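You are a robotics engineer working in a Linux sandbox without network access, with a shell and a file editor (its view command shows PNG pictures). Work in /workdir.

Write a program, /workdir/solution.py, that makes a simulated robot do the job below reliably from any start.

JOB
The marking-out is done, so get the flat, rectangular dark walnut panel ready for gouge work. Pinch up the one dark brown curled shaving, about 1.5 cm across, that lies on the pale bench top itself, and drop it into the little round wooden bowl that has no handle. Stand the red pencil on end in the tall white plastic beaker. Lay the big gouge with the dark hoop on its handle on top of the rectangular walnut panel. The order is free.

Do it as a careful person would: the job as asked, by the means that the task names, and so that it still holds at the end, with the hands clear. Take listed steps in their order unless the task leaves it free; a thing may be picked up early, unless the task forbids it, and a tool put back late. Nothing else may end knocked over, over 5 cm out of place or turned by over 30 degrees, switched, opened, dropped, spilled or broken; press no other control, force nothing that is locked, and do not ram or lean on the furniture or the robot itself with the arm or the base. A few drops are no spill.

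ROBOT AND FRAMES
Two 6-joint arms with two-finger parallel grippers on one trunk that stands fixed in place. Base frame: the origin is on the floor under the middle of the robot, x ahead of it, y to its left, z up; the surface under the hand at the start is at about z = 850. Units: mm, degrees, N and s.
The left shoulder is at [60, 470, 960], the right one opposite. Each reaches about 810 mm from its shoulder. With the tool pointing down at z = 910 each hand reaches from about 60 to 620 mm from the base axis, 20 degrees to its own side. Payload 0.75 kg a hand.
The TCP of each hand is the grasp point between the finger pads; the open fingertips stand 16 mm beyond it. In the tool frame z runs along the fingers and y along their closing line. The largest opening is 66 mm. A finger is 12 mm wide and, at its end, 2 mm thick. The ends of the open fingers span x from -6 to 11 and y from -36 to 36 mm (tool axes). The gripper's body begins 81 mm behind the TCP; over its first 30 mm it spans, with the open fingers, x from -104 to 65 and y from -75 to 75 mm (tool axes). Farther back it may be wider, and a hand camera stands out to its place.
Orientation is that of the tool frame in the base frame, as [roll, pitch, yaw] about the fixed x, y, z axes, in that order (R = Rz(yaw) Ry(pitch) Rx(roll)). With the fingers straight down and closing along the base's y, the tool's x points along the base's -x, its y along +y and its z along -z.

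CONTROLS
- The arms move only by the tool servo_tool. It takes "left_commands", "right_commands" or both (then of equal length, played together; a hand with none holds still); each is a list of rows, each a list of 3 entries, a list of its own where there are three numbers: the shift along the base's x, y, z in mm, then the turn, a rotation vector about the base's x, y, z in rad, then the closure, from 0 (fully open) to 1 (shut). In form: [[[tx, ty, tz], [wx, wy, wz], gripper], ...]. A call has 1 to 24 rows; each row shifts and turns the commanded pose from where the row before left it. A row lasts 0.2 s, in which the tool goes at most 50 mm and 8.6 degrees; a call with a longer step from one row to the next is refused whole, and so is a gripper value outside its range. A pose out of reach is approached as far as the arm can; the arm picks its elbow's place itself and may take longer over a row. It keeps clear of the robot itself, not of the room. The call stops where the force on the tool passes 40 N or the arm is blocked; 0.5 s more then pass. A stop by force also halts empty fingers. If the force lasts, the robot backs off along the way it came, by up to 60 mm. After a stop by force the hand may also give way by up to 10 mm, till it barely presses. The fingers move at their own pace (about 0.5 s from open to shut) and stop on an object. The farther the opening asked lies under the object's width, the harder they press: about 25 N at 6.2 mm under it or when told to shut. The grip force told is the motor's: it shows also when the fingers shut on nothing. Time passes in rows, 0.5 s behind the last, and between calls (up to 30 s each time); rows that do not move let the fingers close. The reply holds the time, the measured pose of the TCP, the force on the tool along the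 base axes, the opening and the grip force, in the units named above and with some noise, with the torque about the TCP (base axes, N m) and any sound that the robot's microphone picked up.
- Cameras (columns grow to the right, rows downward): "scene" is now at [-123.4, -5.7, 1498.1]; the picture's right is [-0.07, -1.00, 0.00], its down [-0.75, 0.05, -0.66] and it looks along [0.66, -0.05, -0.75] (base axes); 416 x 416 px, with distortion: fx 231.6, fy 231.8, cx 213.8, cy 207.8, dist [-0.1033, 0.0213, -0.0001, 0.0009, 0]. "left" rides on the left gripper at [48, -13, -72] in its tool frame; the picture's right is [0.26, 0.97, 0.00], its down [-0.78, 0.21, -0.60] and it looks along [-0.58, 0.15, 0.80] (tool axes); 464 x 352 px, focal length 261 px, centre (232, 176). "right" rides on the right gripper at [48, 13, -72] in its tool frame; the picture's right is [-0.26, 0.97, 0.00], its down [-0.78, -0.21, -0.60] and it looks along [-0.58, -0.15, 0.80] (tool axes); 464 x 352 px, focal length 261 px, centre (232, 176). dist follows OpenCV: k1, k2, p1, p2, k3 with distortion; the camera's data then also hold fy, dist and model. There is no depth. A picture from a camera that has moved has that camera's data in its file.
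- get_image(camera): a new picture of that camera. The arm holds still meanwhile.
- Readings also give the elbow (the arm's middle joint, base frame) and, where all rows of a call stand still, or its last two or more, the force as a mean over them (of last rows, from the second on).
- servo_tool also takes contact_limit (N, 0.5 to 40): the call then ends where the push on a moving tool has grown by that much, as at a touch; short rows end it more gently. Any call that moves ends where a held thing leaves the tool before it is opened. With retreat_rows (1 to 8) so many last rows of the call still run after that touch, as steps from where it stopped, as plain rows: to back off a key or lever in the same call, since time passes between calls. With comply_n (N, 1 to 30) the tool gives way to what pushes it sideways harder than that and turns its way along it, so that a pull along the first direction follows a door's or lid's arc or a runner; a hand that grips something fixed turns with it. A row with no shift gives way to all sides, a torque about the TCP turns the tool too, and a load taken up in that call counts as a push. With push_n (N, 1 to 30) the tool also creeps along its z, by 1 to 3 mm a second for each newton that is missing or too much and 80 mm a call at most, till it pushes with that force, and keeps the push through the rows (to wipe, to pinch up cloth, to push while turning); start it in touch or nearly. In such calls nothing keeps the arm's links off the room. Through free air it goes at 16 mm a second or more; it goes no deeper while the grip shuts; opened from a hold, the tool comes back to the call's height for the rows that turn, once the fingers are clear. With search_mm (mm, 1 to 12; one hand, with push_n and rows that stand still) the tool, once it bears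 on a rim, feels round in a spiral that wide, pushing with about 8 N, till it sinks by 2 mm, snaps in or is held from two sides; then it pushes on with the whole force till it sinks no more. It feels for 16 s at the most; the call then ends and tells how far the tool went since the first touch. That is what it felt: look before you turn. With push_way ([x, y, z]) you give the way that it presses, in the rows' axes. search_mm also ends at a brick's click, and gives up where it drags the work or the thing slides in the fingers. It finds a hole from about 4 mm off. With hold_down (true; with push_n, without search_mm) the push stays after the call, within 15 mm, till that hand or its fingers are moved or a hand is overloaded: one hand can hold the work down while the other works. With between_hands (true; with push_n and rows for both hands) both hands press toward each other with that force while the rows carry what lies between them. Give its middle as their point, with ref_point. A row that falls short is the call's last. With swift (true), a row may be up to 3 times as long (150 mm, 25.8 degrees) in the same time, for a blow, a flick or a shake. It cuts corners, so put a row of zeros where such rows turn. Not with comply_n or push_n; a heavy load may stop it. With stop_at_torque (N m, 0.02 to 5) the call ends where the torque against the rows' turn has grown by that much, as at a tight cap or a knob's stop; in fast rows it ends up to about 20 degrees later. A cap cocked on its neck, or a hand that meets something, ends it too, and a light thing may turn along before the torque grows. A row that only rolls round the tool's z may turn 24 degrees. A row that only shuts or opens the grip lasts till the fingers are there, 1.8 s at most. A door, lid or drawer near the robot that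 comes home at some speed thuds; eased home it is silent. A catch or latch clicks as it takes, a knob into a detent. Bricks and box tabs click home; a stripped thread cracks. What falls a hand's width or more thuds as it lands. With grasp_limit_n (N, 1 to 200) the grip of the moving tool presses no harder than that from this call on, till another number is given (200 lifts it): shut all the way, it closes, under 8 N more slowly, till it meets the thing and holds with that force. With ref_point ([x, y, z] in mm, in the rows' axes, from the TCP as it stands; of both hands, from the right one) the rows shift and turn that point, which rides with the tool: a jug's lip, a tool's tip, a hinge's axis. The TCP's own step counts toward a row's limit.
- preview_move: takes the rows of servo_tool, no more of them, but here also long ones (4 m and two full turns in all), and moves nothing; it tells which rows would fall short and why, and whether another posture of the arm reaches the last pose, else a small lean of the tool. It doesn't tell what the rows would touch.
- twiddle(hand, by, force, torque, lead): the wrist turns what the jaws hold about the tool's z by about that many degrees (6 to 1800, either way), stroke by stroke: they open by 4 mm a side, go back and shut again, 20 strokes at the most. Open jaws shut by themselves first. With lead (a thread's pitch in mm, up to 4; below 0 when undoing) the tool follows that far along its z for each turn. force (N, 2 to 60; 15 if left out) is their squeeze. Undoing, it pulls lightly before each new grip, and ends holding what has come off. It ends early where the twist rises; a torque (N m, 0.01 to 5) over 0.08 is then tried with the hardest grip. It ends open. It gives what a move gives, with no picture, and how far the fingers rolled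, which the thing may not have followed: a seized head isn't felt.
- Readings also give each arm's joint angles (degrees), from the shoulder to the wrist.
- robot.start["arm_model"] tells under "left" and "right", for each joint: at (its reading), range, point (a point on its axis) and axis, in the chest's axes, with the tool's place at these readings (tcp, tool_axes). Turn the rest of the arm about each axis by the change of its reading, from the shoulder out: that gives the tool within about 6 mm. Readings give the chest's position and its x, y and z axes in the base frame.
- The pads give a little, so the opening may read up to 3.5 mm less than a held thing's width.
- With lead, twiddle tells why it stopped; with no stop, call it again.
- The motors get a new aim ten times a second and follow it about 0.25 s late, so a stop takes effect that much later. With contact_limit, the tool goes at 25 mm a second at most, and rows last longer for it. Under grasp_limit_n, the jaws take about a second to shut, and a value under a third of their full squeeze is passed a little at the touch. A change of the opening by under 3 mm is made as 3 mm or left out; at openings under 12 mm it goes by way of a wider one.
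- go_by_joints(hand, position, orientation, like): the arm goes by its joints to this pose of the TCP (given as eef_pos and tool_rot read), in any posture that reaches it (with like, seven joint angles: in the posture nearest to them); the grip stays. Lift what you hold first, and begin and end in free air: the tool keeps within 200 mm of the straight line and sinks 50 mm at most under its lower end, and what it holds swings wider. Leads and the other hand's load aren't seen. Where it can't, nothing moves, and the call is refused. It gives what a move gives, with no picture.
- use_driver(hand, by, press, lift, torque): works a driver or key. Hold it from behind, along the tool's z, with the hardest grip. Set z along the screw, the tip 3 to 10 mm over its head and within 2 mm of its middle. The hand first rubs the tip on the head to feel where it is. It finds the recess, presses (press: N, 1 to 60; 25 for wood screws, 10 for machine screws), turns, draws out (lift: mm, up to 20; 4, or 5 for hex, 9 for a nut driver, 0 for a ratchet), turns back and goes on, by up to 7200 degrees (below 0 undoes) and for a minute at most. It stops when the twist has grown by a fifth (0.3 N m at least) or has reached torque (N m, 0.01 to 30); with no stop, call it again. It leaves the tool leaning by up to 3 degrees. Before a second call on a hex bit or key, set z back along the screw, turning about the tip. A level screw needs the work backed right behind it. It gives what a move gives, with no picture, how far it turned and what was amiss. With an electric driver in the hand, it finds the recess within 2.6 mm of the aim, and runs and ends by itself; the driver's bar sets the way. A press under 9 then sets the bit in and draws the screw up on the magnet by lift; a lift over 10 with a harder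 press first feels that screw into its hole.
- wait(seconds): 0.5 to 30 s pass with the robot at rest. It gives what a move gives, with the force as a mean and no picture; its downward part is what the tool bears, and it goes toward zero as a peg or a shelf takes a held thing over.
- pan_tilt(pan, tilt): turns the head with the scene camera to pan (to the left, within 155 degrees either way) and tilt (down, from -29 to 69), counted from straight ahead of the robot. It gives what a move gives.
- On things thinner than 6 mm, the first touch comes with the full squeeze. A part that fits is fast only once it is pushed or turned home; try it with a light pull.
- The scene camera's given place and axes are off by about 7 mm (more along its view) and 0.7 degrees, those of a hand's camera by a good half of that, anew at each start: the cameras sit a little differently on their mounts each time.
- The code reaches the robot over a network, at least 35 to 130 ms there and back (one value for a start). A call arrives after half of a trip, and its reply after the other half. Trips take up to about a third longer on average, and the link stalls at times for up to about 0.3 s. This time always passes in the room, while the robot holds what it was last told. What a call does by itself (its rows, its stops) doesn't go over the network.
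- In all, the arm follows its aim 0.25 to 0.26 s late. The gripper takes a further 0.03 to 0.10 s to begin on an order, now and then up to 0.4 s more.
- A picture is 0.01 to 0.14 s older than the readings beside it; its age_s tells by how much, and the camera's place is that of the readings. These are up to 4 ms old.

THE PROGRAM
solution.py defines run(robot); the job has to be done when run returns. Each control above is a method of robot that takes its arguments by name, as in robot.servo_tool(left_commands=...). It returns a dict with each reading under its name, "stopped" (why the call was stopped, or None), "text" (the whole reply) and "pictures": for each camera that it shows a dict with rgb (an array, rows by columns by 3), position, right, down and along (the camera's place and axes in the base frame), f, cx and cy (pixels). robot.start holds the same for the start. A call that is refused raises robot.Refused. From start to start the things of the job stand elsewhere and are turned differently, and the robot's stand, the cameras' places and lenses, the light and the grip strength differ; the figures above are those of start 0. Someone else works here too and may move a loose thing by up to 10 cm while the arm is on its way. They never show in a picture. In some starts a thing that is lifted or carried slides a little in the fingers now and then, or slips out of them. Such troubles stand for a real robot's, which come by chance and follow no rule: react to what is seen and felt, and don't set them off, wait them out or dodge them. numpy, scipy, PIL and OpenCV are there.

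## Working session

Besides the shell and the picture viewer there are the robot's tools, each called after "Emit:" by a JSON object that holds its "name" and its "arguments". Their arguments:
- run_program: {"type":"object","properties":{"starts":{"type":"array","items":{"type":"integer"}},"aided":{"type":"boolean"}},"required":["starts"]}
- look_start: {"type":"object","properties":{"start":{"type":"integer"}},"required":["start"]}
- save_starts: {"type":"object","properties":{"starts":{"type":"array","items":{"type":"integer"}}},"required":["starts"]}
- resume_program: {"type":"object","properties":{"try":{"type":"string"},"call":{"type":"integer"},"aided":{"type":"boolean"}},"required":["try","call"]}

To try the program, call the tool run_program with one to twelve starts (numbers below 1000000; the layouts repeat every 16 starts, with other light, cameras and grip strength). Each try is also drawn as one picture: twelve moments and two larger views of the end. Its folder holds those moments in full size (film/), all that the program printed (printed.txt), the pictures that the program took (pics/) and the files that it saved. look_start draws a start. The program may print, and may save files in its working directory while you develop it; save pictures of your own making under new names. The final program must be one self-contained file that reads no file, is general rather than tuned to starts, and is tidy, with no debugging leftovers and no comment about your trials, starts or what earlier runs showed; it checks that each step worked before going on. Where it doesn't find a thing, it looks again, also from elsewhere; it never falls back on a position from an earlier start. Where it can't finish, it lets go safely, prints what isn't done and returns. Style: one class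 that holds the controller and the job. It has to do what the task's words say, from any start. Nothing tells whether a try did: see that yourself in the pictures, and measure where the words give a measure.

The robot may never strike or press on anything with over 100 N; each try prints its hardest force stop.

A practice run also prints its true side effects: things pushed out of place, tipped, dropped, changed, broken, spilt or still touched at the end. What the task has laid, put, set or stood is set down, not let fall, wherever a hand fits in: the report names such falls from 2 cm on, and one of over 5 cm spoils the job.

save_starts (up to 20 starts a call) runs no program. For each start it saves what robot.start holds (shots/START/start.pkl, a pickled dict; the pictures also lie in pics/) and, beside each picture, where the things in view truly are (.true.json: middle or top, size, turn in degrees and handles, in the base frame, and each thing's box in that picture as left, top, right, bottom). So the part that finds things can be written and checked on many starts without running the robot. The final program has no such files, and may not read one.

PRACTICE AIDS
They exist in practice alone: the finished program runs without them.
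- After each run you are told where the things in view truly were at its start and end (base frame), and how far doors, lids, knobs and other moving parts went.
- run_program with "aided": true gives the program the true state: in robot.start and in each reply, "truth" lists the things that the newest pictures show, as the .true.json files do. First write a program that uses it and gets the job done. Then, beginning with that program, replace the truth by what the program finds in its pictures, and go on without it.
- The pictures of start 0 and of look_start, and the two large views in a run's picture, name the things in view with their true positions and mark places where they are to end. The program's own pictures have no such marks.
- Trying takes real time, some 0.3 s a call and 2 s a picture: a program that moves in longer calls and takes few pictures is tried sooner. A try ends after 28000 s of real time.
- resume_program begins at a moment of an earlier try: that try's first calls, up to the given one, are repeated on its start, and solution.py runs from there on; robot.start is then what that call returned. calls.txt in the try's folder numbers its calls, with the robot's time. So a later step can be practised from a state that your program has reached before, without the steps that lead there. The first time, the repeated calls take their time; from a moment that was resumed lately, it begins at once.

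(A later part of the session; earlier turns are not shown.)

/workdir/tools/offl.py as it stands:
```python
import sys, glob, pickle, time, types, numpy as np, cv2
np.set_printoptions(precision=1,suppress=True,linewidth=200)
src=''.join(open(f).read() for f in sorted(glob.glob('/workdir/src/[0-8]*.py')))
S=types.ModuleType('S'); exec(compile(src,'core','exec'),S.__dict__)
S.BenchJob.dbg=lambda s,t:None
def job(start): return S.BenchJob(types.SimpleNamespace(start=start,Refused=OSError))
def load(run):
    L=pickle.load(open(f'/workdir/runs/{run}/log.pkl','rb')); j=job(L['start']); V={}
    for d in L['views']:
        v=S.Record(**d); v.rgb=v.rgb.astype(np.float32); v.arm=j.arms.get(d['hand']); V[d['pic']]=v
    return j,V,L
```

```bash
cd /workdir; cat src/50_plan* src/70_world*
```

```text
    # ------------------------------------------------------------------ planning

    def balls(self, arm, joints, opening, load=None):
        """Centres and radii of balls that cover the fingers, the hand, the arm and its load."""
        position, axes, elbow, wrist = self.forward(arm, joints)
        outline = self.finger_outlines(opening + 4, 62)
        share = np.linspace(0, 1, 6)[:, None, None, None]
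        fingers = (outline[:, 1:3] + share * (outline[:, [0, 3]] - outline[:, 1:3])).reshape(-1, 3)
        roots = [[15, side * (opening / 2 + 18), -60, 18] for side in (-1, 1)]
        carried = np.zeros((0, 4)) if load is None else load.balls
        local = np.vstack([np.column_stack([fingers, np.full(FINGER_BALLS, 2.0)]), roots, HAND_BALLS, carried])
        hand = position[..., None, :] + local[:, :3] @ np.swapaxes(axes, -1, -2)
        share = np.linspace(0, 0.85, 7)[:, None]
        links = [elbow[..., None, :] + share * (end - elbow)[..., None, :] for end in (wrist, arm.shoulder)]
        return np.concatenate([hand] + links, axis=-2), np.concatenate([local[:, 3], np.full(14, 34.0)])

    def gaps(self, points, ignore=()):
        """How far points lie from the things, and from the clutter behind them."""
        def distance(level_gap, top):
            over = points[..., 2] - top
            inside = np.minimum(np.maximum(level_gap, over), 0)
            return np.hypot(np.maximum(level_gap, 0), np.maximum(over, 0)) + inside

        far = CLUTTER_FRONT
        for thing in self.things.values():
            far = np.maximum(far, thing.place[0] + 65 - np.maximum(abs(points[..., 1] - thing.place[1]) - 170, 0))
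        gap = distance(far - points[..., 0], BENCH + CLUTTER_HEIGHT)
        for name, thing in self.things.items():
            if name not in ignore:
                half_x, half_y, rounding, top = SOLIDS[name]
                x, y, _ = np.moveaxis((points - thing.place) @ turn(2, thing.yaw), -1, 0)
                level_gap = box_distance(x, y, half_x, half_y) - rounding
                if "inside " + name in ignore:
                    level_gap = abs(level_gap + 1.5) - 1.5
                gap = np.minimum(gap, distance(level_gap, thing.place[2] + top))
        return gap

    def clearance(self, arm, joints, opening, load=None, ignore=()):
        """How far an arm keeps from everything. Ignoring "bench" lets only its fingers go there."""
        centres, radii = self.balls(arm, joints, opening, load)
        height = centres[..., 2] - BENCH
        if "bench" in ignore:
            height[..., :FINGER_BALLS] = np.inf
        other_arm = centres[..., 1] * np.sign(arm.shoulder[1]) + PARK[1] - 90
        things = self.gaps(centres, ignore + ((load.name,) if load else ()))
        return (np.minimum.reduce([height, other_arm, things]) - radii).min(axis=-1)

    @staticmethod
    def strain(arm, joints):
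        """A cost for awkward postures; infinite for those that the arm cannot hold."""
        margin = np.minimum(joints - arm.limits[0], arm.limits[1] - joints).min(axis=-1) / DEG
        bend, wrist = (joints[..., 2] - arm.kink) / DEG, joints[..., 4] / DEG
        cost = ramp(margin, 20, 0) ** 2 + 3 * ramp(bend, 45, 15) ** 2 + 2 * ramp(wrist, 45, 15) ** 2
        return np.where((margin > 4) & (bend > 16) & (wrist > 16), cost, np.inf)

    def cost(self, arm, position, axes, opening, least, load=None, ignore=()):
        """What poses cost in strain and nearness; infinite where the clearance is under least."""
        joints = self.inverse(arm, position, axes)
        cost = self.strain(arm, joints)
        fine = np.isfinite(cost)
        gap = self.clearance(arm, joints[fine], opening, load, ignore)
        cost[fine] += np.where(gap >= least, 3 * ramp(gap, least + 22, least) ** 2, np.inf)
        return cost

    def route(self, arm, goal):
        """Postures that lead to the goal by straight joint moves, well clear of everything."""
        def gaps(joints):
            return self.clearance(arm, joints, arm.opening, arm.load)

        ends = np.array([self.joints(arm), goal])
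        tightest = gaps(ends).min()
        if gaps(np.linspace(*ends, 60)).min() >= min(35, tightest - 2):
            return [goal]
        position, axes = self.forward(arm, ends)[:2]
        nodes = [ends]
        for rise, back in product((30, 70, 140, 220), (0, 0.6)):
            inward = (arm.shoulder - position) * [1, 1, 0]
            inward *= back * rise / np.linalg.norm(inward, axis=1, keepdims=True)
            nodes.append(self.inverse(arm, position + rise * UP + inward, axes))
        spare = ends[0] + self.random.random((300, 1)) * (ends[1] - ends[0])
        spare += self.random.normal(size=(300, 6)) * np.array([15, 20, 20, 20, 20, 20]) * DEG
        nodes = np.vstack(nodes + [spare])
        fine = np.isfinite(self.strain(arm, nodes)) & (gaps(nodes) > min(35, tightest))
        fine[:2] = True
        nodes = nodes[fine][:40]
        costs = np.zeros((len(nodes),) * 2)
        for i, node in enumerate(nodes[:-1]):
            gap = gaps(np.linspace(node, nodes[i + 1:], 36))
            length = np.linalg.norm((nodes[i + 1:] - node) * [3, 3, 2, 1, 1, 0.5], axis=1) + 0.15
            costs[i, i + 1:] = np.where(gap.min(axis=0) >= min(12, tightest - 2),
                                        length * (1 + 30 * (ramp(gap, 35, 0) ** 2).mean(axis=0)), 0)
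        total, before = dijkstra(costs, directed=False, indices=0, return_predecessors=True)
        if np.isinf(total[1]):
            raise RuntimeError("no clear way for the %s arm" % arm.name)
        way = [1]
        while before[way[0]] > 0:
            way.insert(0, before[way[0]])
        return nodes[way]

    def plan_look(self, arm, target, distance, slant=None):
        """A posture whose camera shows the target; slant asks for a yaw (from outward) and a pitch."""
        outward = np.arctan2(*(target - arm.shoulder)[1::-1])
        yaw, pitch, roll, further = choices(np.arange(-165, 180, 15) * DEG, np.arange(-30, 36, 10) * DEG,
                                            np.array([-15, 0, 15]) * DEG, [0, 40, 90, 150])
        axes = tool_axes(outward + yaw, pitch, roll)
        shut = arm.opening < WIDEST - 10
        sight = axes @ arm.lens_axes @ [0, -0.42 if shut else -0.27, 1]
        sight /= np.linalg.norm(sight, axis=1, keepdims=True)
        position = target - sight * (distance + further)[:, None] - axes @ arm.lens
        cost = self.cost(arm, position, axes, arm.opening, 25 if arm.tips is not None else 55, arm.load)
        cost += further / 60 + 4 * abs(roll)
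        if slant:
            cost += 3 * abs(yaw - slant[0] * DEG) + 8 * abs(pitch - slant[1] * DEG)
        else:
            moved = np.nan_to_num(self.inverse(arm, position, axes) - self.joints(arm))
            cost += 12 * (1 + sight[:, 2]) + 0.4 * np.linalg.norm(moved, axis=1)
        best = cost.argmin()
        return self.inverse(arm, position[best], axes[best]) if np.isfinite(cost[best]) else None

    def pick_cost(self, arm, name, position, axes, opening):
        """What it costs to hover over these grasps with open fingers, take hold and lift."""
        own = ("bench", name) + (("panel",) if self.things[name].place[2] > BENCH else ())
        return (self.cost(arm, position, axes, opening, -2 if name == "gouge" else 3, ignore=own)
                + self.cost(arm, position - HOVER * axes[..., 2], axes, WIDEST, 4, ignore=own) / 2
                + self.cost(arm, position + LIFT * UP, axes, opening, 4, ignore=own) / 2)

    @staticmethod
    def cheapest(cost, position, axes, **more):
        best = cost.argmin()
        return Record(cost=cost[best], position=position[best], axes=axes[best],
                      **{key: value[best] for key, value in more.items()})

    @staticmethod
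    def straddle(thing, along, axis_height, axes, opening):
        """TCPs from which fingers that reach down to a long thing's floor close on its axis,
        and how deep between the fingers the axis then lies."""
        sag = abs(axes[:, 2, 1]) * (opening / 2 + 2) + abs(axes[:, 2, 0]) * TIP_HALF_WIDTH
        depth = (axis_height - sag) / -axes[:, 2, 2]
        point = thing.place + np.multiply.outer(along, heading(thing.yaw)) + axis_height * UP
        return point - axes @ TIP + axes[..., 2] * depth[:, None], depth

    @staticmethod
    def as_load(name, thing, position, axes):
        """A thing as it lies, in the frame of the tool that takes it."""
        half, _, radius, top = SOLIDS[name]
        points = thing.place + top / 2 * UP + np.linspace(-half, half, 11)[:, None] * heading(thing.yaw)
        return Record(name=name, balls=np.column_stack([(points - position) @ axes, np.full(11, radius)]),
                      foot=(thing.place - position) @ axes, axes=turn(2, -thing.yaw) @ axes)

    def laying(self, arm, load, places, yaws):
        """The poses that lay a load at these places, the same side up as before, and their costs."""
        axes = turn(2, yaws) @ load.axes
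        position = places - axes @ load.foot
        own = ("bench", load.name) + (("panel",) if np.max(places[..., 2]) > BENCH else ())
        cost = (self.cost(arm, position, axes, OPENINGS[load.name], 8, ignore=own)
                + self.cost(arm, position + LIFT * UP, axes, OPENINGS[load.name], 10, load) / 2
                + self.cost(arm, position - HOVER * axes[..., 2], axes, OPENINGS[load.name], 8, ignore=own) / 2)
        return cost, position, axes

    def plan_shaving_grasp(self, arm, shaving):
        flip, skew, pitch = choices([0, np.pi], np.arange(-90, 90, 15) * DEG, np.arange(-20, 21, 10) * DEG)
        axes = tool_axes(shaving.yaw + flip + skew, pitch)
        position = self.straddle(shaving, 0, 2, axes, 0)[0]
        cost = self.pick_cost(arm, "shaving", position, axes, OPENINGS["shaving"]) + 5 * abs(skew) + 8 * abs(pitch)
        cost += 0.3 * abs(np.nan_to_num(self.inverse(arm, position, axes)[:, 5]))
        return self.cheapest(cost, position, axes)

    def plan_drop(self, arm):
        """The pose with the fingertips in the bowl's mouth."""
        bowl = self.things["bowl"].place
        yaw, pitch = choices(np.arange(-90, 91, 15) * DEG, np.arange(-30, 11, 10) * DEG)
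        axes = tool_axes(np.arctan2(*(bowl - arm.shoulder)[1::-1]) + yaw, pitch)
        position = bowl + DROP_HEIGHT * UP - axes @ TIP
        cost = (self.cost(arm, position, axes, RELEASE, 4, ignore=("inside bowl", "shaving", "bench"))
                + self.cost(arm, position + LIFT * UP, axes, RELEASE, 10, ignore=("shaving",)))
        return self.cheapest(cost + 0.5 * abs(yaw) + 6 * abs(pitch), position, axes)

    @staticmethod
    def pencil_ends(load):
        """The held pencil's ends in the tool frame, the one that is farther from the fingers first."""
        return sorted(load.balls[[0, -1], :3], key=lambda end: -np.linalg.norm(end))

    def plan_insertion(self, arm, load):
        """The pose that stands the held pencil on the beaker's floor, side-on to the head's camera."""
        foot, top = self.pencil_ends(load)
        angle = np.arctan2(*(foot - top)[::2])
        yaw, lean = choices(np.arange(0, 360, 10) * DEG, np.array([4, 7, 10]) * DEG)
        axes = tool_axes(yaw, lean - angle)
        position = self.things["beaker"].place + PENCIL_FOOT * UP - axes @ foot
        cost = (self.cost(arm, position, axes, RELEASE, 3, ignore=("inside beaker", "pencil"))
                + self.cost(arm, position + OVER_RIM * UP, axes, 8, 12, load))
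        sight = position + OVER_RIM * UP - self.robot.start["pictures"]["scene"]["position"]
        cost += 3 * ramp(abs((sight * axes[..., 1]).sum(axis=1)) / np.linalg.norm(sight, axis=1), 0.6, 0.35)
        return self.cheapest(cost, position, axes)

    def plan_pencil_grasp(self, arm, pencil, insertions=None):
        """A slanting grasp near one end, from which the pencil can be stood in the beaker."""
        insertions = {} if insertions is None else insertions
        end, pitch = choices([1, -1], np.array([25, 30, 35, 40, 45]) * DEG)
        axes = tool_axes(pencil.yaw + np.pi * (end < 0), pitch)
        position = self.straddle(pencil, end * PENCIL_GRIP, 4, axes, 0)[0]
        cost = self.pick_cost(arm, "pencil", position, axes, OPENINGS["pencil"]) + 5 * abs(pitch - 33 * DEG)
        for i in np.flatnonzero(np.isfinite(cost)):
            if (arm.name, pitch[i]) not in insertions:
                load = self.as_load("pencil", pencil, position[i], axes[i])
                insertions[arm.name, pitch[i]] = self.plan_insertion(arm, load).cost
            cost[i] += insertions[arm.name, pitch[i]]
        return self.cheapest(cost, position, axes)

    def plan_middle_grasp(self, arm, pencil):
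        """An upright grasp, to move the pencil on the bench."""
        flip, pitch, roll, along = choices([0, np.pi], np.arange(-40, 41, 10) * DEG,
                                           np.array([-8, 0, 8]) * DEG, np.arange(-60, 61, 20))
        axes = tool_axes(pencil.yaw + flip, pitch, roll)
        position = self.straddle(pencil, along, 4, axes, OPENINGS["pencil"])[0]
        cost = self.pick_cost(arm, "pencil", position, axes, OPENINGS["pencil"])
        cost += 3 * abs(pitch) + 20 * abs(roll) + abs(along) / 40
        cost += 0.3 * abs(np.nan_to_num(self.inverse(arm, position, axes)[:, 5]))
        return self.cheapest(cost, position, axes)

    def plan_better_place(self, arm, load, view):
        """The pose that lays the pencil on bare bench where it can be taken by its end."""
        pencil = self.things["pencil"]
        x, y, yaws = choices(np.arange(0, 161, 40), np.arange(-240, 241, 40), np.arange(-90, 91, 15) * DEG)
        places, yaws = np.column_stack([pencil.place[0] + x - 40, pencil.place[1] + y, 0 * x + BENCH]), yaws + pencil.yaw
        line = places[:, None] + np.linspace(-100, 100, 21)[:, None] * heading(yaws)[:, None]
        nearest = pencil.place[0] - 100 * abs(np.cos(pencil.yaw))
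        light, shown = self.sample(view, self.tones(view)[..., 0], line - self.scene_shift)
        bare = (shown & (light > -0.45)).mean(axis=1) > 0.9
        cost, position, axes = self.laying(arm, load, places, yaws)
        cost += np.linalg.norm(places - pencil.place, axis=1) / 100 + abs(yaws - pencil.yaw) / 2
        cost += 4 * ramp(self.gaps(line, ("pencil", "bench")).min(axis=1), 45, 12) ** 2
        cost[~bare | (line[..., 0].min(axis=1) < nearest) | (self.gaps(line, ("pencil", "bench")).min(axis=1) < 12)] = np.inf
        total, insertions = np.full(len(cost), np.inf), {}
        for i in np.argsort(cost)[:np.isfinite(cost).sum()]:
            if cost[i] > total.min():
                break
            there = Record(place=places[i], yaw=yaws[i])
            total[i] = cost[i] + 2 * min(self.plan_pencil_grasp(a, there, insertions).cost for a in self.arms.values())
        return self.cheapest(total, position, axes, place=places, yaw=yaws)

    def plan_laying(self, arm, load):
        """The pose that lays the held gouge along the panel."""
        panel = self.things["panel"]
        flip, skew, aside = choices([0, np.pi], np.arange(-30, 31, 10) * DEG, [0, -15, 15])
        places = panel.place + SOLIDS["panel"][3] * UP + aside[:, None] * heading(panel.yaw + np.pi / 2)
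        yaws = panel.yaw + flip + skew
        cost, position, axes = self.laying(arm, load, places, yaws)
        cost += 2 * skew ** 2 + abs(aside) / 10 + 0.2 * abs(wrap(yaws - self.things["gouge"].yaw))
        return self.cheapest(cost, position, axes, place=places, yaw=yaws)

    def plan_gouge_grasp(self, arm, gouge):
        """A grasp round the handle near the balance point, slanting no more than the reach needs."""
        flip, pitch, roll, along = choices([0, np.pi], np.arange(-45, 46, 5) * DEG,
                                           np.arange(-30, 31, 5) * DEG, GOUGE_GRIP - np.arange(-24, 61, 12))
        axes = tool_axes(gouge.yaw + flip, pitch, roll)
        position, depth = self.straddle(gouge, along, HANDLE_AXIS, axes, OPENINGS["gouge"])
        cost = self.pick_cost(arm, "gouge", position, axes, OPENINGS["gouge"]) + 4 * ramp(depth, 12, 0) ** 2
        cost += 2 * pitch ** 2 + 2 * np.minimum(pitch, 0) ** 2 + 8 * roll ** 2 + abs(GOUGE_GRIP - along) / 12
        total = np.full(len(cost), np.inf)
        for i in np.argsort(cost):
            if cost[i] >= total.min():
                break
            total[i] = cost[i] + self.plan_laying(arm, self.as_load("gouge", gouge, position[i], axes[i])).cost
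        return self.cheapest(total, position, axes)

    # ------------------------------------------------------------------ keeping track of things

    @staticmethod
    def apart(name, one, other):
        """How far a thing has shifted and turned between two sightings, as a length."""
        spin = wrap(one.yaw - other.yaw, 2 * np.pi if name == "gouge" else np.pi)
        return np.linalg.norm((one.place - other.place)[:2]) + abs(spin) * SOLIDS[name][0] / 2

    def forget(self, name):
        self.from_head.pop(name, None)
        return self.things.pop(name, None)

    def survey(self, names=None):
        """Looks from the head where things are, or whether the known ones have moved; names those it sees."""
        view, seen = self.scene_view(), []
        for name in names or [name for name in LOOKS if name in self.things]:
            old, last = self.things.get(name), self.from_head.get(name)
            offset = self.offsets.get(name, self.scene_shift)
            found = (self.locate(view, name, old.place - offset, 150, old.place[2], least_seen=0.45) if old
                     else self.locate(view, name))
            self.dbg("  head %s %s" % (name, self.dbg_found))
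            if not found:
                continue
            seen.append(name)
            moved = self.apart(name, found, last) if last else np.inf
            if moved < 5 and old.by_hand and found.seen > 0.8:
                self.offsets[name] = (old.place - found.place) * [1, 1, 0]
                self.align_head(np.median(list(self.offsets.values()), axis=0))
            elif moved > 5 + 60 * (1 - found.seen):
                self.from_head[name] = found
                still = old and self.locate(view, name, old.place - offset, 3, old.place[2], least_seen=0.3)
                if not still or still.fit < found.fit - 0.05:
                    self.dbg("  NEW PLACE %s" % name)
                    self.things[name] = Record(place=found.place + offset, yaw=found.yaw, by_hand=False)
        return seen

    def align_head(self, shift):
        """Corrects the places that only the head has given by what the hands have found."""
        for name, thing in self.things.items():
            if not thing.by_hand and name not in self.offsets:
                thing.place = thing.place + shift - self.scene_shift
        self.scene_shift = shift

    def over_panel(self, points):
        """How far inside the panel's edge these points lie, seen from above."""
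        panel = self.things["panel"]
        x, y, _ = np.moveaxis((points - panel.place) @ turn(2, panel.yaw), -1, 0)
        return -box_distance(x, y, *SOLIDS["panel"][:2])

    def floor_under(self, gouge):
        """The height of the handle's underside, for a gouge that may lie partly on the panel."""
        along = np.linspace(-110, 110, 45)
        borne = along[self.over_panel(gouge.place + along[:, None] * heading(gouge.yaw)) > 0]
        if not len(borne):
            return BENCH
        edge = np.clip(GOUGE_BALANCE, borne[0], borne[-1])
        low_end = 110 * np.sign(GOUGE_BALANCE - edge)
        return BENCH + SOLIDS["panel"][3] * ((low_end - GOUGE_GRIP) / (low_end - edge) if low_end else 1)

    def sight(self, arm, name, reach=130, least_seen=0.6, likeness=0.0):
        """Takes a picture from the hand and notes where it shows a thing; gives the view if it does."""
        view, old = self.hand_view(arm), self.things.get(name)
        if name == "shaving":
            found = next((thing for thing in self.locate_shavings(view)
                          if thing.fit > likeness and (not old or self.apart(name, thing, old) < reach)), None)
        else:
            near = old.place if old else self.aim_point(view)
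            floor = near[2]
            found = self.locate(view, name, near, reach, floor, least_seen)
        if found and name == "gouge" and "panel" in self.things and abs(self.floor_under(found) - floor) > 3:
            found = self.locate(view, name, found.place, 25, self.floor_under(found), least_seen)
        self.dbg("  hand %s %s" % (name, found or (name != "shaving" and ("NOT", self.dbg_found))))
        if found:
            self.things[name] = Record(place=found.place, yaw=found.yaw, by_hand=True)
            if not self.offsets and name in self.from_head and self.apart(name, found, self.from_head[name]) < 45:
                self.align_head((found.place - self.from_head[name].place) * [1, 1, 0])
        return found and view

    def look_at(self, arm, target, distance=LOOK_DISTANCE, slant=None):
        """Points the hand's camera at a place, if the arm can."""
        posture = self.plan_look(arm, target, distance, slant)
        if posture is not None:
            self.travel(arm, posture)
        return posture is not None

    def calibrate(self, arm):
        """Learns an arm's errors from views of a free part of the bench from several sides."""
        if arm.tips is not None:
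            return
        target = np.array([400, 0.8 * arm.shoulder[1], BENCH])
        spots = target + np.column_stack(choices([0, -40, 40], np.arange(-350, 351, 50), [0]))
        target = spots[np.argmax(np.minimum(self.gaps(spots), 110) - 0.15 * np.linalg.norm(spots - target, axis=1))]
        views = []
        for slant in ((0, 15), (70, 15), (0, -20), (-70, 15)):
            if self.look_at(arm, target, slant=slant):
                views.append(self.hand_view(arm))
        if len(views) < 3:
            raise RuntimeError("the %s arm finds no room to calibrate itself" % arm.name)
        self.find_fingertips(arm, views)
        for view in views:
            self.correct_view(view)
            self.learn_from(view, search=30)
        self.dbg("  cal %s target %s ties %d errors %s" % (arm.name, target, len(arm.ties), np.r_[arm.errors[:6] / DEG, arm.errors[6:9]]))

    def nearest_arm(self, place):
        return min(self.arms.values(), key=lambda arm: np.linalg.norm(place - arm.shoulder))

    def search(self, name):
        """Looks for a thing afresh: from the head, then all over the bench with the hands' cameras."""
        old = self.forget(name)
        if name in LOOKS:
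            for arm in self.arms.values():
                self.park(arm)
            if self.survey([name]) and (not old or self.apart(name, self.things[name], old) > 30):
                return
            self.forget(name)
        landmark = old or self.things.get("bowl")
        first = landmark.place if landmark else np.append(WORK_CENTRE, BENCH)
        spots = np.column_stack(choices([330, 500], np.arange(-420, 421, 140), [BENCH]))
        spots = sorted(spots, key=lambda spot: np.linalg.norm(spot - first))
        for (yaw, likeness), spot in product(((0, 0.6), (60, 0.3)), [first] * bool(old) + spots):
            arm = self.nearest_arm(spot)
            self.calibrate(arm)
            if self.look_at(arm, spot + SOLIDS[name][3] * UP, slant=(yaw, 15)):
                if self.sight(arm, name, likeness=likeness):
                    return
        raise LookupError("the %s is not to be found" % name)

    def find(self, name):
        """Where a thing is, as far as is known."""
        if name not in self.things:
            self.search(name)
        return self.things[name]

    def measure(self, arm, name, distance=LOOK_DISTANCE, first_slant=None):
        """Finds a thing exactly with this hand's camera; gives a view that looks right at it."""
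        self.calibrate(arm)
        for slant in (first_slant, (0, 15), (60, 15), (-60, 15)):
            for _ in range(3):
                aimed = self.find(name).place
                view = self.look_at(arm, aimed + SOLIDS[name][3] * UP, distance, slant) and self.sight(arm, name)
                if not view:
                    break
                if np.linalg.norm(self.things[name].place - aimed) < 35:
                    return view
            self.search(name)
        raise RuntimeError("the %s hand cannot see the %s" % (arm.name, name))
```

```bash
cd /workdir; ls runs/018_start97 runs/018_start97/pics | head -80; grep -v 'shift miss\|  head' runs/018_start97/log.txt | cut -c1-170 | head -120
```

```text
runs/018_start97:
calls.txt
film
film.png
log.pkl
log.txt
pics
printed.txt
solution.py

runs/018_start97/pics:
000_left.json
000_left.png
000_right.json
000_right.png
000_scene.json
000_scene.png
004_scene.json
004_scene.png
007_left.json
007_left.png
009_left.json
009_left.png
012_left.json
012_left.png
014_left.json
014_left.png
017_left.json
017_left.png
021_left.json
021_left.png
023_left.json
023_left.png
026_left.json
026_left.png
028_left.json
028_left.png
031_left.json
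031_left.png
032_scene.json
032_scene.png
034_left.json
034_left.png
059_scene.json
059_scene.png
063_left.json
063_left.png
069_left.json
069_left.png
073_left.json
073_left.png
075_left.json
075_left.png
076_scene.json
076_scene.png
078_left.json
078_left.png
101_scene.json
101_scene.png
105_left.json
105_left.png
110_left.json
110_left.png
114_left.json
114_left.png
116_left.json
116_left.png
118_left.json
118_left.png
121_left.json
121_left.png
123_left.json
123_left.png
125_left.json
125_left.png
128_left.json
128_left.png
130_left.json
130_left.png
132_left.json
[4 p1 t3]   NEW PLACE panel
[4 p1 t3]   NEW PLACE gouge
[4 p1 t3]   NEW PLACE pencil
[4 p1 t3]   NEW PLACE bowl
[4 p1 t3]   NEW PLACE beaker
[4 p1 t3] == put_shaving_in_bowl 0
[12 p5 t23]   cal left target [400. 376. 850.] ties 6 errors [-0.   0.3 -0.3 -3.3 -0.9 -0.8  1.7  2.4 -0.9]
[14 p6 t28]   hand bowl (fit=(0.90), place=([547., 256., 850.]), yaw=(0.0), seen=(1.0))
[14 p6 t28]       vs truth bowl [10. 11.] -83.0 z [850.0, 879.0]
[17 p7 t36]   hand shaving False
[19 p8 t40]   hand shaving False
[21 p9 t44]   hand shaving False
[23 p10 t48]   hand shaving (place=([357.3, 284.4, 850. ]), yaw=(2.68), fit=(1.0))
[23 p10 t48]       vs truth shaving [8.3 7.4] 0.9 z [850.0, 855.0]
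[25 p11 t50]   hand shaving (place=([357.3, 284.9, 850. ]), yaw=(2.69), fit=(1.0))
[25 p11 t50]       vs truth shaving [8.3 7.9] 1.4 z [850.0, 855.0]
[28 p13 t56]   hand shaving (place=([357.7, 285. , 850. ]), yaw=(2.69), fit=(1.0))
[28 p13 t56]       vs truth shaving [8.7 8. ] 1.5 z [850.0, 855.0]
[32 p13 t63]   step 4.5 at 3.1 F [4.6, -4.1, 5.7] xy [-1.6 -1.4]
[33 p13 t64]   step 3.0 at 2.1 F [-0.4, -0.7, 6.3] xy [-1.1 -1.1]
[34 p13 t65]   step 1.5 at 1.8 F [2.1, -1.0, 6.3] xy [-0.8 -1.1]
[35 p13 t66]   step 0.0 at 0.9 F [1.7, -1.8, 6.0] xy [-0.6 -1.4]
[36 p13 t66]   step -1.5 at -0.1 F [3.3, -3.2, 11.0] xy [-0.6 -1.1]
[37 p13 t67]   step -3.0 at -0.2 F [4.1, -2.9, 14.9] xy [-0.5 -1. ]
[38 p13 t68]   eased 0.0 F [1.0, -1.8, 4.4] xy [-0.5 -1. ]
[39 p13 t70]   gripped shaving width 3.1 force 16.8 off [-1.4 -0.1  0.7] F [0.3, 0.1, 5.7]
   STOP {'left_eef_pos': [353.1, 275.5, 883.1], 'left_wrist_force': [3.1, -0.6, 0.9], 'left_width': 0.0, 'left_finger_force': 23.8, 'right_eef_pos': [281.4, -500.3, 1156.
PRINT A step failed: stopped in row 4 (left hand): the held thing left the tool; the commanded pose is now the measured one
[48 p14 t83] == put_shaving_in_bowl 1
[51 p15 t94]   hand bowl (fit=(0.87), place=([546., 255., 850.]), yaw=(0.0), seen=(1.0))
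[51 p15 t94]       vs truth bowl [ 9. 10.] -83.0 z [850.0, 879.0]
[51 p15 t94]   streak 0.00
[55 p16 t107]   hand bowl (fit=(0.73), place=([545., 255., 850.]), yaw=(0.0), seen=(1.0))
[55 p16 t107]       vs truth bowl [ 8. 10.] -83.0 z [850.0, 879.0]
[55 p16 t107]   streak 0.00
[58 p17 t115]   hand bowl (fit=(0.69), place=([546., 257., 850.]), yaw=(0.0), seen=(1.0))
[58 p17 t115]       vs truth bowl [ 9. 12.] -83.0 z [850.0, 879.0]
[58 p17 t115]   streak 0.18
[60 p18 t120]   hand shaving (place=([359.6, 283.4, 850. ]), yaw=(2.68), fit=(1.0))
[60 p18 t120]       vs truth shaving [9.6 8.4] 1.1 z [850.0, 855.0]
[63 p20 t128]   hand shaving (place=([359.3, 283.5, 850. ]), yaw=(2.68), fit=(1.0))
[63 p20 t128]       vs truth shaving [9.3 8.5] 1.0 z [850.0, 855.0]
[67 p20 t135]   step 4.5 at 3.9 F [1.7, -1.8, 5.7] xy [-0.3 -0.5]
[68 p20 t136]   step 3.0 at 2.9 F [3.5, -2.3, 7.5] xy [-0.6 -0.2]
[69 p20 t137]   step 1.5 at 1.1 F [2.5, -2.6, 6.0] xy [-0.4  0. ]
[70 p20 t138]   step 0.0 at -0.4 F [3.0, -2.6, 7.4] xy [-0.4 -0.1]
[71 p20 t138]   step -1.5 at -0.7 F [1.6, -1.8, 14.8] xy [-0.3  0. ]
[72 p20 t139]   step -3.0 at -0.7 F [6.2, -3.6, 18.1] xy [-0.2  0. ]
[73 p20 t140]   eased 0.0 F [3.6, -2.2, 8.2] xy [-0.3  0. ]
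[74 p20 t142]   gripped shaving width 0.0 force 0.9 off [ 0.5  2.6 -0.5] F [-0.5, 2.1, 4.0]
PRINT A step failed: the shaving is not in the fingers
[82 p21 t153] == put_shaving_in_bowl 2
[85 p22 t164]   hand bowl (fit=(0.88), place=([546., 255., 850.]), yaw=(0.0), seen=(1.0))
[85 p22 t164]       vs truth bowl [ 9. 10.] -83.0 z [850.0, 879.0]
[85 p22 t164]   streak 0.00
[89 p23 t177]   hand bowl (fit=(0.73), place=([545., 254., 850.]), yaw=(0.0), seen=(1.0))
[89 p23 t177]       vs truth bowl [8. 9.] -83.0 z [850.0, 879.0]
[89 p23 t177]   streak 0.00
[92 p24 t186]   hand bowl (fit=(0.69), place=([546., 256., 850.]), yaw=(0.0), seen=(1.0))
[92 p24 t186]       vs truth bowl [ 9. 11.] -83.0 z [850.0, 879.0]
[92 p24 t186]   streak 0.06
[94 p25 t190]   hand shaving False
[96 p26 t195]   hand shaving False
[98 p27 t198]   hand shaving False
[100 p28 t202]   hand shaving False
[102 p29 t206]   hand shaving False
[104 p30 t210]   hand shaving False
[106 p31 t215]   hand shaving False
[108 p32 t220]   hand shaving False
[110 p33 t224]   hand shaving False
[112 p34 t228]   hand shaving False
[122 p38 t252]   cal right target [ 360. -426.  850.] ties 6 errors [ 0.   0.6 -0.7 -2.2  0.1  3.7  1.4  0.3 -0.1]
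[125 p39 t262]   hand shaving False
[127 p40 t265]   hand shaving False
[131 p41 t272]   hand shaving False
[133 p42 t275]   hand shaving False
[136 p43 t281]   hand shaving False
[138 p44 t284]   hand shaving False
[141 p45 t292]   hand shaving False
[143 p46 t295]   hand shaving False
[145 p47 t298]   hand shaving False
[147 p48 t303]   hand shaving False
[149 p49 t307]   hand shaving False
[151 p50 t312]   hand shaving False
[153 p51 t316]   hand shaving False
[155 p52 t320]   hand shaving False
[157 p53 t324]   hand shaving False
[163 p54 t340]   hand shaving False
[165 p55 t343]   hand shaving False
[168 p56 t351]   hand shaving False
[171 p57 t357]   hand shaving False
[173 p58 t362]   hand shaving False
[175 p59 t366]   hand shaving False
PRINT A step failed: the shaving is not to be found
[181 p60 t375] == stand_pencil_in_beaker 0
[184 p61 t385]   hand beaker (fit=(0.78), place=([ 418., -293.,  850.]), yaw=(0.0), seen=(1.0))
[184 p61 t385]       vs truth beaker [ 5. -6.] 5.0 z [850.0, 1015.0]
[184 p61 t385]   beaker red [0, 0, 0, 0, 0]
[186 p62 t390]   hand pencil (fit=(0.84), place=([284.,  -7., 850.]), yaw=(1.16), seen=(0.92))
[186 p62 t390]       vs truth pencil [10.  3.] -0.2 z [850.0, 858.0]
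[193 p65 t412]   hand pencil (fit=(0.90), place=([284.,  -7., 850.]), yaw=(1.16), seen=(1.0))
[193 p65 t412]       vs truth pencil [10.  3.] -0.2 z [850.0, 858.0]
[195 p66 t419]   hand pencil (fit=(0.72), place=([286.,  -4., 850.]), yaw=(1.16), seen=(0.82))
[195 p66 t419]       vs truth pencil [12.  6.] -0.2 z [850.0, 858.0]
[199 p66 t427]   step 4.5 at 2.4 F [-4.6, -7.8, 1.9] xy [-2.4  0.6]
[200 p66 t428]   step 3.0 at 2.1 F [-2.7, -3.4, 2.7] xy [-2.5  0.5]
[201 p66 t428]   step 1.5 at 0.2 F [-3.4, -7.9, 3.8] xy [-2.5 -0. ]
[202 p66 t429]   step 0.0 at 0.2 F [0.3, -1.5, 8.2] xy [-2.5 -0. ]
[203 p66 t430]   step -1.5 at 0.2 F [0.7, 1.5, 11.2] xy [-2.5  0.1]
[204 p66 t431]   step -3.0 at 0.1 F [1.4, 2.6, 12.9] xy [-2.4  0.1]
[205 p66 t431]   eased 0.1 F [-3.5, -7.9, 5.2] xy [-2.4 -0. ]
[206 p66 t432]   gripped pencil width 5.6 force 30.4 off [-2.9  0.3  0.2] F [-2.9, -7.0, 4.4]
[211 p66 t445]   step 8.5 at 6.3 F [-3.5, -10.2, 1.5] xy [ 0.9 -1.4]
[212 p66 t445]   step 7.0 at 5.1 F [-2.5, -7.6, 3.2] xy [ 0.4 -1.2]
[213 p66 t446]   step 5.5 at 4.5 F [-0.6, -0.9, 4.9] xy [ 0.2 -0.6]
[214 p66 t447]   step 4.0 at 4.1 F [2.6, 3.1, 6.4] xy [ 0.3 -0.1]
[215 p66 t448]   step 2.5 at 2.5 F [1.3, 1.3, 5.4] xy [ 0.5 -0.1]
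[216 p66 t448]   step 1.0 at 1.4 F [1.7, 1.8, 5.7] xy [0.6 0.2]
[217 p66 t449]   step -0.5 at 0.0 F [2.7, 5.2, 9.3] xy [0.7 0. ]
[218 p66 t450]   step -2.0 at 0.0 F [0.0, 0.3, 10.0] xy [0.7 0. ]
```

```bash
cd /workdir; cat tools/pv.py; cat tools/pp.py; ls runs/018_start97/film; sed -n 55,110p runs/018_start97/calls.txt | cut -c1-220
```

```text
import sys, pickle, cv2, numpy as np
# pv.py run scale cols pic numbers...  -> viz/m.png
run,sc,cols=sys.argv[1],float(sys.argv[2]),int(sys.argv[3])
ims=[]
for a in sys.argv[4:]:
    r,_,k=a.rpartition(':'); L=pickle.load(open(f'runs/{r or run}/log.pkl','rb'))
    v=[v for v in L['views'] if v['pic']==int(k)][0]
    im=cv2.resize(v['rgb'][...,::-1],None,fx=sc,fy=sc,interpolation=cv2.INTER_CUBIC if sc>=1 else cv2.INTER_AREA).copy()
    cv2.putText(im,a,(3,14),0,0.5,(0,255,0),1); ims.append(im)
H=max(i.shape[0] for i in ims); W=max(i.shape[1] for i in ims)
G=np.zeros((-(-len(ims)//cols)*H,cols*W,3),np.uint8)
for k,i in enumerate(ims): G[k//cols*H:k//cols*H+i.shape[0],k%cols*W:k%cols*W+i.shape[1]]=i
cv2.imwrite('viz/m.png',G)
# pp.py key:x:y[:z] ...  plan views
import sys; sys.path.insert(0,'tools')
from offl import *
ims=[]
for a in sys.argv[1:]:
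    p=a.split(':')
    if p[0][0]=='s':
        d=pickle.load(open(f'shots/{p[0][1:]}/start.pkl','rb')); j=job(d); v=j.make_view(d['pictures']['scene']); q=p[1:]
    else:
        j,V,L=load(p[0]); v=V[int(p[1])]; q=p[2:]
    c=np.array([float(q[0]),float(q[1]),float(q[2]) if len(q)>2 else 879])
    im,_,_=j.plan_view(v,v.rgb,c,45,0.5); im=np.clip(im,0,255).astype(np.uint8)[...,::-1]
    im=np.ascontiguousarray(np.transpose(im,(1,0,2))[::-1,::-1]); cv2.putText(im,':'.join(p[:2]),(2,12),0,0.4,(0,255,0),1)
    ims.append(im)
while len(ims)%5: ims.append(ims[0]*0)
cv2.imwrite('viz/m.png',np.vstack([np.hstack(ims[k:k+5]) for k in range(0,len(ims),5)]))
00_0s.png
01_44s.png
02_83s.png
03_131s.png
04_174s.png
05_252s.png
06_392s.png
07_509s.png
08_580s.png
09_663s.png
10_819s.png
11_862s.png
55 106.8 s get_image
56 111.8 s servo_tool
57 115.4 s servo_tool
58 115.5 s get_image
59 119.8 s servo_tool
60 119.9 s get_image
61 121.8 s get_image
62 127.9 s servo_tool
63 128.0 s get_image
64 130.5 s servo_tool
65 132.3 s servo_tool
66 134.5 s servo_tool
67 135.2 s servo_tool
68 136.0 s servo_tool
69 136.8 s servo_tool
70 137.5 s servo_tool
71 138.3 s servo_tool
72 139.1 s servo_tool
73 139.8 s servo_tool
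74 141.8 s servo_tool
75 143.0 s servo_tool
76 145.3 s servo_tool
77 146.7 s servo_tool
78 150.9 s servo_tool
79 151.8 s servo_tool
80 152.7 s go_by_joints
81 153.4 s go_by_joints
82 153.5 s get_image
83 160.0 s servo_tool
84 164.4 s servo_tool
85 164.5 s get_image
86 169.9 s servo_tool
87 173.7 s servo_tool
88 177.4 s servo_tool
89 177.5 s get_image
90 182.6 s servo_tool
91 186.2 s servo_tool
92 186.2 s get_image
93 190.2 s servo_tool
94 190.2 s get_image
95 195.3 s servo_tool
96 195.4 s get_image
97 198.1 s servo_tool
98 198.2 s get_image
99 201.9 s servo_tool
100 202.0 s get_image
101 206.2 s servo_tool
102 206.2 s get_image
103 210.3 s servo_tool
104 210.3 s get_image
105 215.4 s servo_tool
106 215.5 s get_image
107 220.2 s servo_tool
108 220.2 s get_image
109 224.5 s servo_tool
110 224.6 s get_image
```

```bash
cd /workdir; python tools/pv.py 018_start97 1.6 2 034_left 078_left 101_scene 105_left 2>&1 | tail -3
```

```text
    v=[v for v in L['views'] if v['pic']==int(k)][0]
                                          ~~~^^^
ValueError: invalid literal for int() with base 10: '034_left'
```

```bash
cd /workdir; python tools/pv.py 018_start97 1.6 2 13 20 21 25 2>&1 | tail -3; grep -n "gripped shaving" runs/01[2-8]_*/log.txt | cut -c1-170
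```

```text
runs/014_start0/log.txt:34:[32 p10 t64]   gripped shaving width 3.4 force 15.1
runs/014_start1/log.txt:40:[54 p18 t117]   gripped shaving width 3.1 force 17.4
runs/015_start2/log.txt:39:[38 p13 t70]   gripped shaving width 2.9 force 16.4
runs/015_start3/log.txt:36:[33 p10 t62]   gripped shaving width 3.3 force 16.1
runs/015_start5/log.txt:38:[36 p12 t65]   gripped shaving width 3.3 force 13.9
runs/015_start6/log.txt:37:[34 p10 t64]   gripped shaving width 3.4 force 17.1
runs/015_start6/log.txt:231:[328 p109 t762]   gripped shaving width 3.4 force 16.9
runs/015_start8/log.txt:37:[34 p11 t62]   gripped shaving width 3.5 force 13.2
runs/015_start9/log.txt:72:[64 p20 t120]   gripped shaving width 4.2 force 16.8
runs/016_start11/log.txt:37:[33 p10 t62]   gripped shaving width 3.4 force 13.0 off [-0.8 -1.   0.2] F [7.6, -3.2, 6.3]
runs/016_start12/log.txt:37:[34 p10 t66]   gripped shaving width 3.4 force 15.8 off [-0.9  0.6 -0.1] F [-3.2, 1.1, 3.6]
runs/016_start9/log.txt:39:[37 p12 t70]   gripped shaving width 3.4 force 17.2 off [-1.  -1.2 -0.1] F [3.7, -2.1, 8.9]
runs/017_start10/log.txt:37:[37 p12 t67]   gripped shaving width 3.4 force 13.1 off [-0.4 -0.  -0.8] F [3.6, -3.3, 9.6]
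runs/017_start13/log.txt:37:[37 p12 t63]   gripped shaving width 3.2 force 13.2 off [-0.8  0.7 -0.3] F [-3.9, 1.1, 3.7]
runs/017_start14/log.txt:38:[39 p13 t67]   gripped shaving width 3.4 force 14.6 off [-1.7  0.2  0.2] F [0.5, 1.3, 5.0]
runs/017_start15/log.txt:37:[36 p12 t62]   gripped shaving width 3.4 force 17.3 off [-1.1  2.8 -0.4] F [0.2, 1.1, 4.1]
runs/017_start20/log.txt:35:[33 p10 t60]   gripped shaving width 3.1 force 15.1 off [-0.8 -0.1  0.5] F [2.5, -1.2, 7.1]
runs/017_start20/log.txt:66:[61 p15 t114]   gripped shaving width 3.5 force 17.9 off [-0.8 -0.7 -0.5] F [-6.3, 3.0, 4.1]
runs/017_start23/log.txt:36:[35 p11 t66]   gripped shaving width 3.5 force 17.3 off [-1.5  1.  -0.4] F [2.2, -1.1, 6.6]
runs/018_start100/log.txt:35:[33 p10 t61]   gripped shaving width 3.0 force 15.1 off [-1.3 -0.7 -0.2] F [3.4, -2.1, 4.0]
runs/018_start101/log.txt:37:[37 p12 t67]   gripped shaving width 3.4 force 17.3 off [0.1 2.  0.2] F [4.4, -2.8, 5.6]
runs/018_start102/log.txt:35:[34 p10 t64]   gripped shaving width 3.4 force 14.6 off [ 0.   2.6 -0.5] F [0.5, 0.5, 5.7]
runs/018_start103/log.txt:37:[36 p11 t66]   gripped shaving width 3.5 force 14.0 off [-1.9 -1.2 -1.3] F [2.2, -1.3, 3.5]
runs/018_start104/log.txt:40:[41 p14 t75]   gripped shaving width 3.2 force 20.3 off [-1.5  0.4  0.1] F [-2.8, 0.8, 4.6]
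runs/018_start105/log.txt:38:[38 p12 t67]   gripped shaving width 3.5 force 13.8 off [-1.   1.5 -1. ] F [-2.3, 0.5, 4.2]
runs/018_start106/log.txt:38:[38 p12 t69]   gripped shaving width 3.4 force 16.8 off [-0.7 -0.6 -0.4] F [3.7, -3.1, 5.6]
runs/018_start107/log.txt:35:[33 p10 t58]   gripped shaving width 0.0 force 2.4 off [ 0.1 -0.   0.9] F [-0.4, 1.6, 3.3]
runs/018_start107/log.txt:65:[60 p15 t103]   gripped shaving width 3.2 force 17.8 off [-1.4  0.  -0.4] F [-9.9, 3.9, -0.1]
runs/018_start96/log.txt:35:[33 p10 t59]   gripped shaving width 3.5 force 17.5 off [0.5 3.5 0.1] F [1.9, -0.3, 6.7]
runs/018_start97/log.txt:38:[39 p13 t70]   gripped shaving width 3.1 force 16.8 off [-1.4 -0.1  0.7] F [0.3, 0.1, 5.7]
runs/018_start97/log.txt:75:[74 p20 t142]   gripped shaving width 0.0 force 0.9 off [ 0.5  2.6 -0.5] F [-0.5, 2.1, 4.0]
runs/018_start98/log.txt:38:[39 p13 t74]   gripped shaving width 3.4 force 17.4 off [-1.3  0.1 -0.6] F [-3.3, 2.6, 3.8]
runs/018_start99/log.txt:35:[34 p10 t63]   gripped shaving width 3.5 force 14.4 off [-0.2 -0.1 -0.8] F [6.7, -4.2, 6.9]
```

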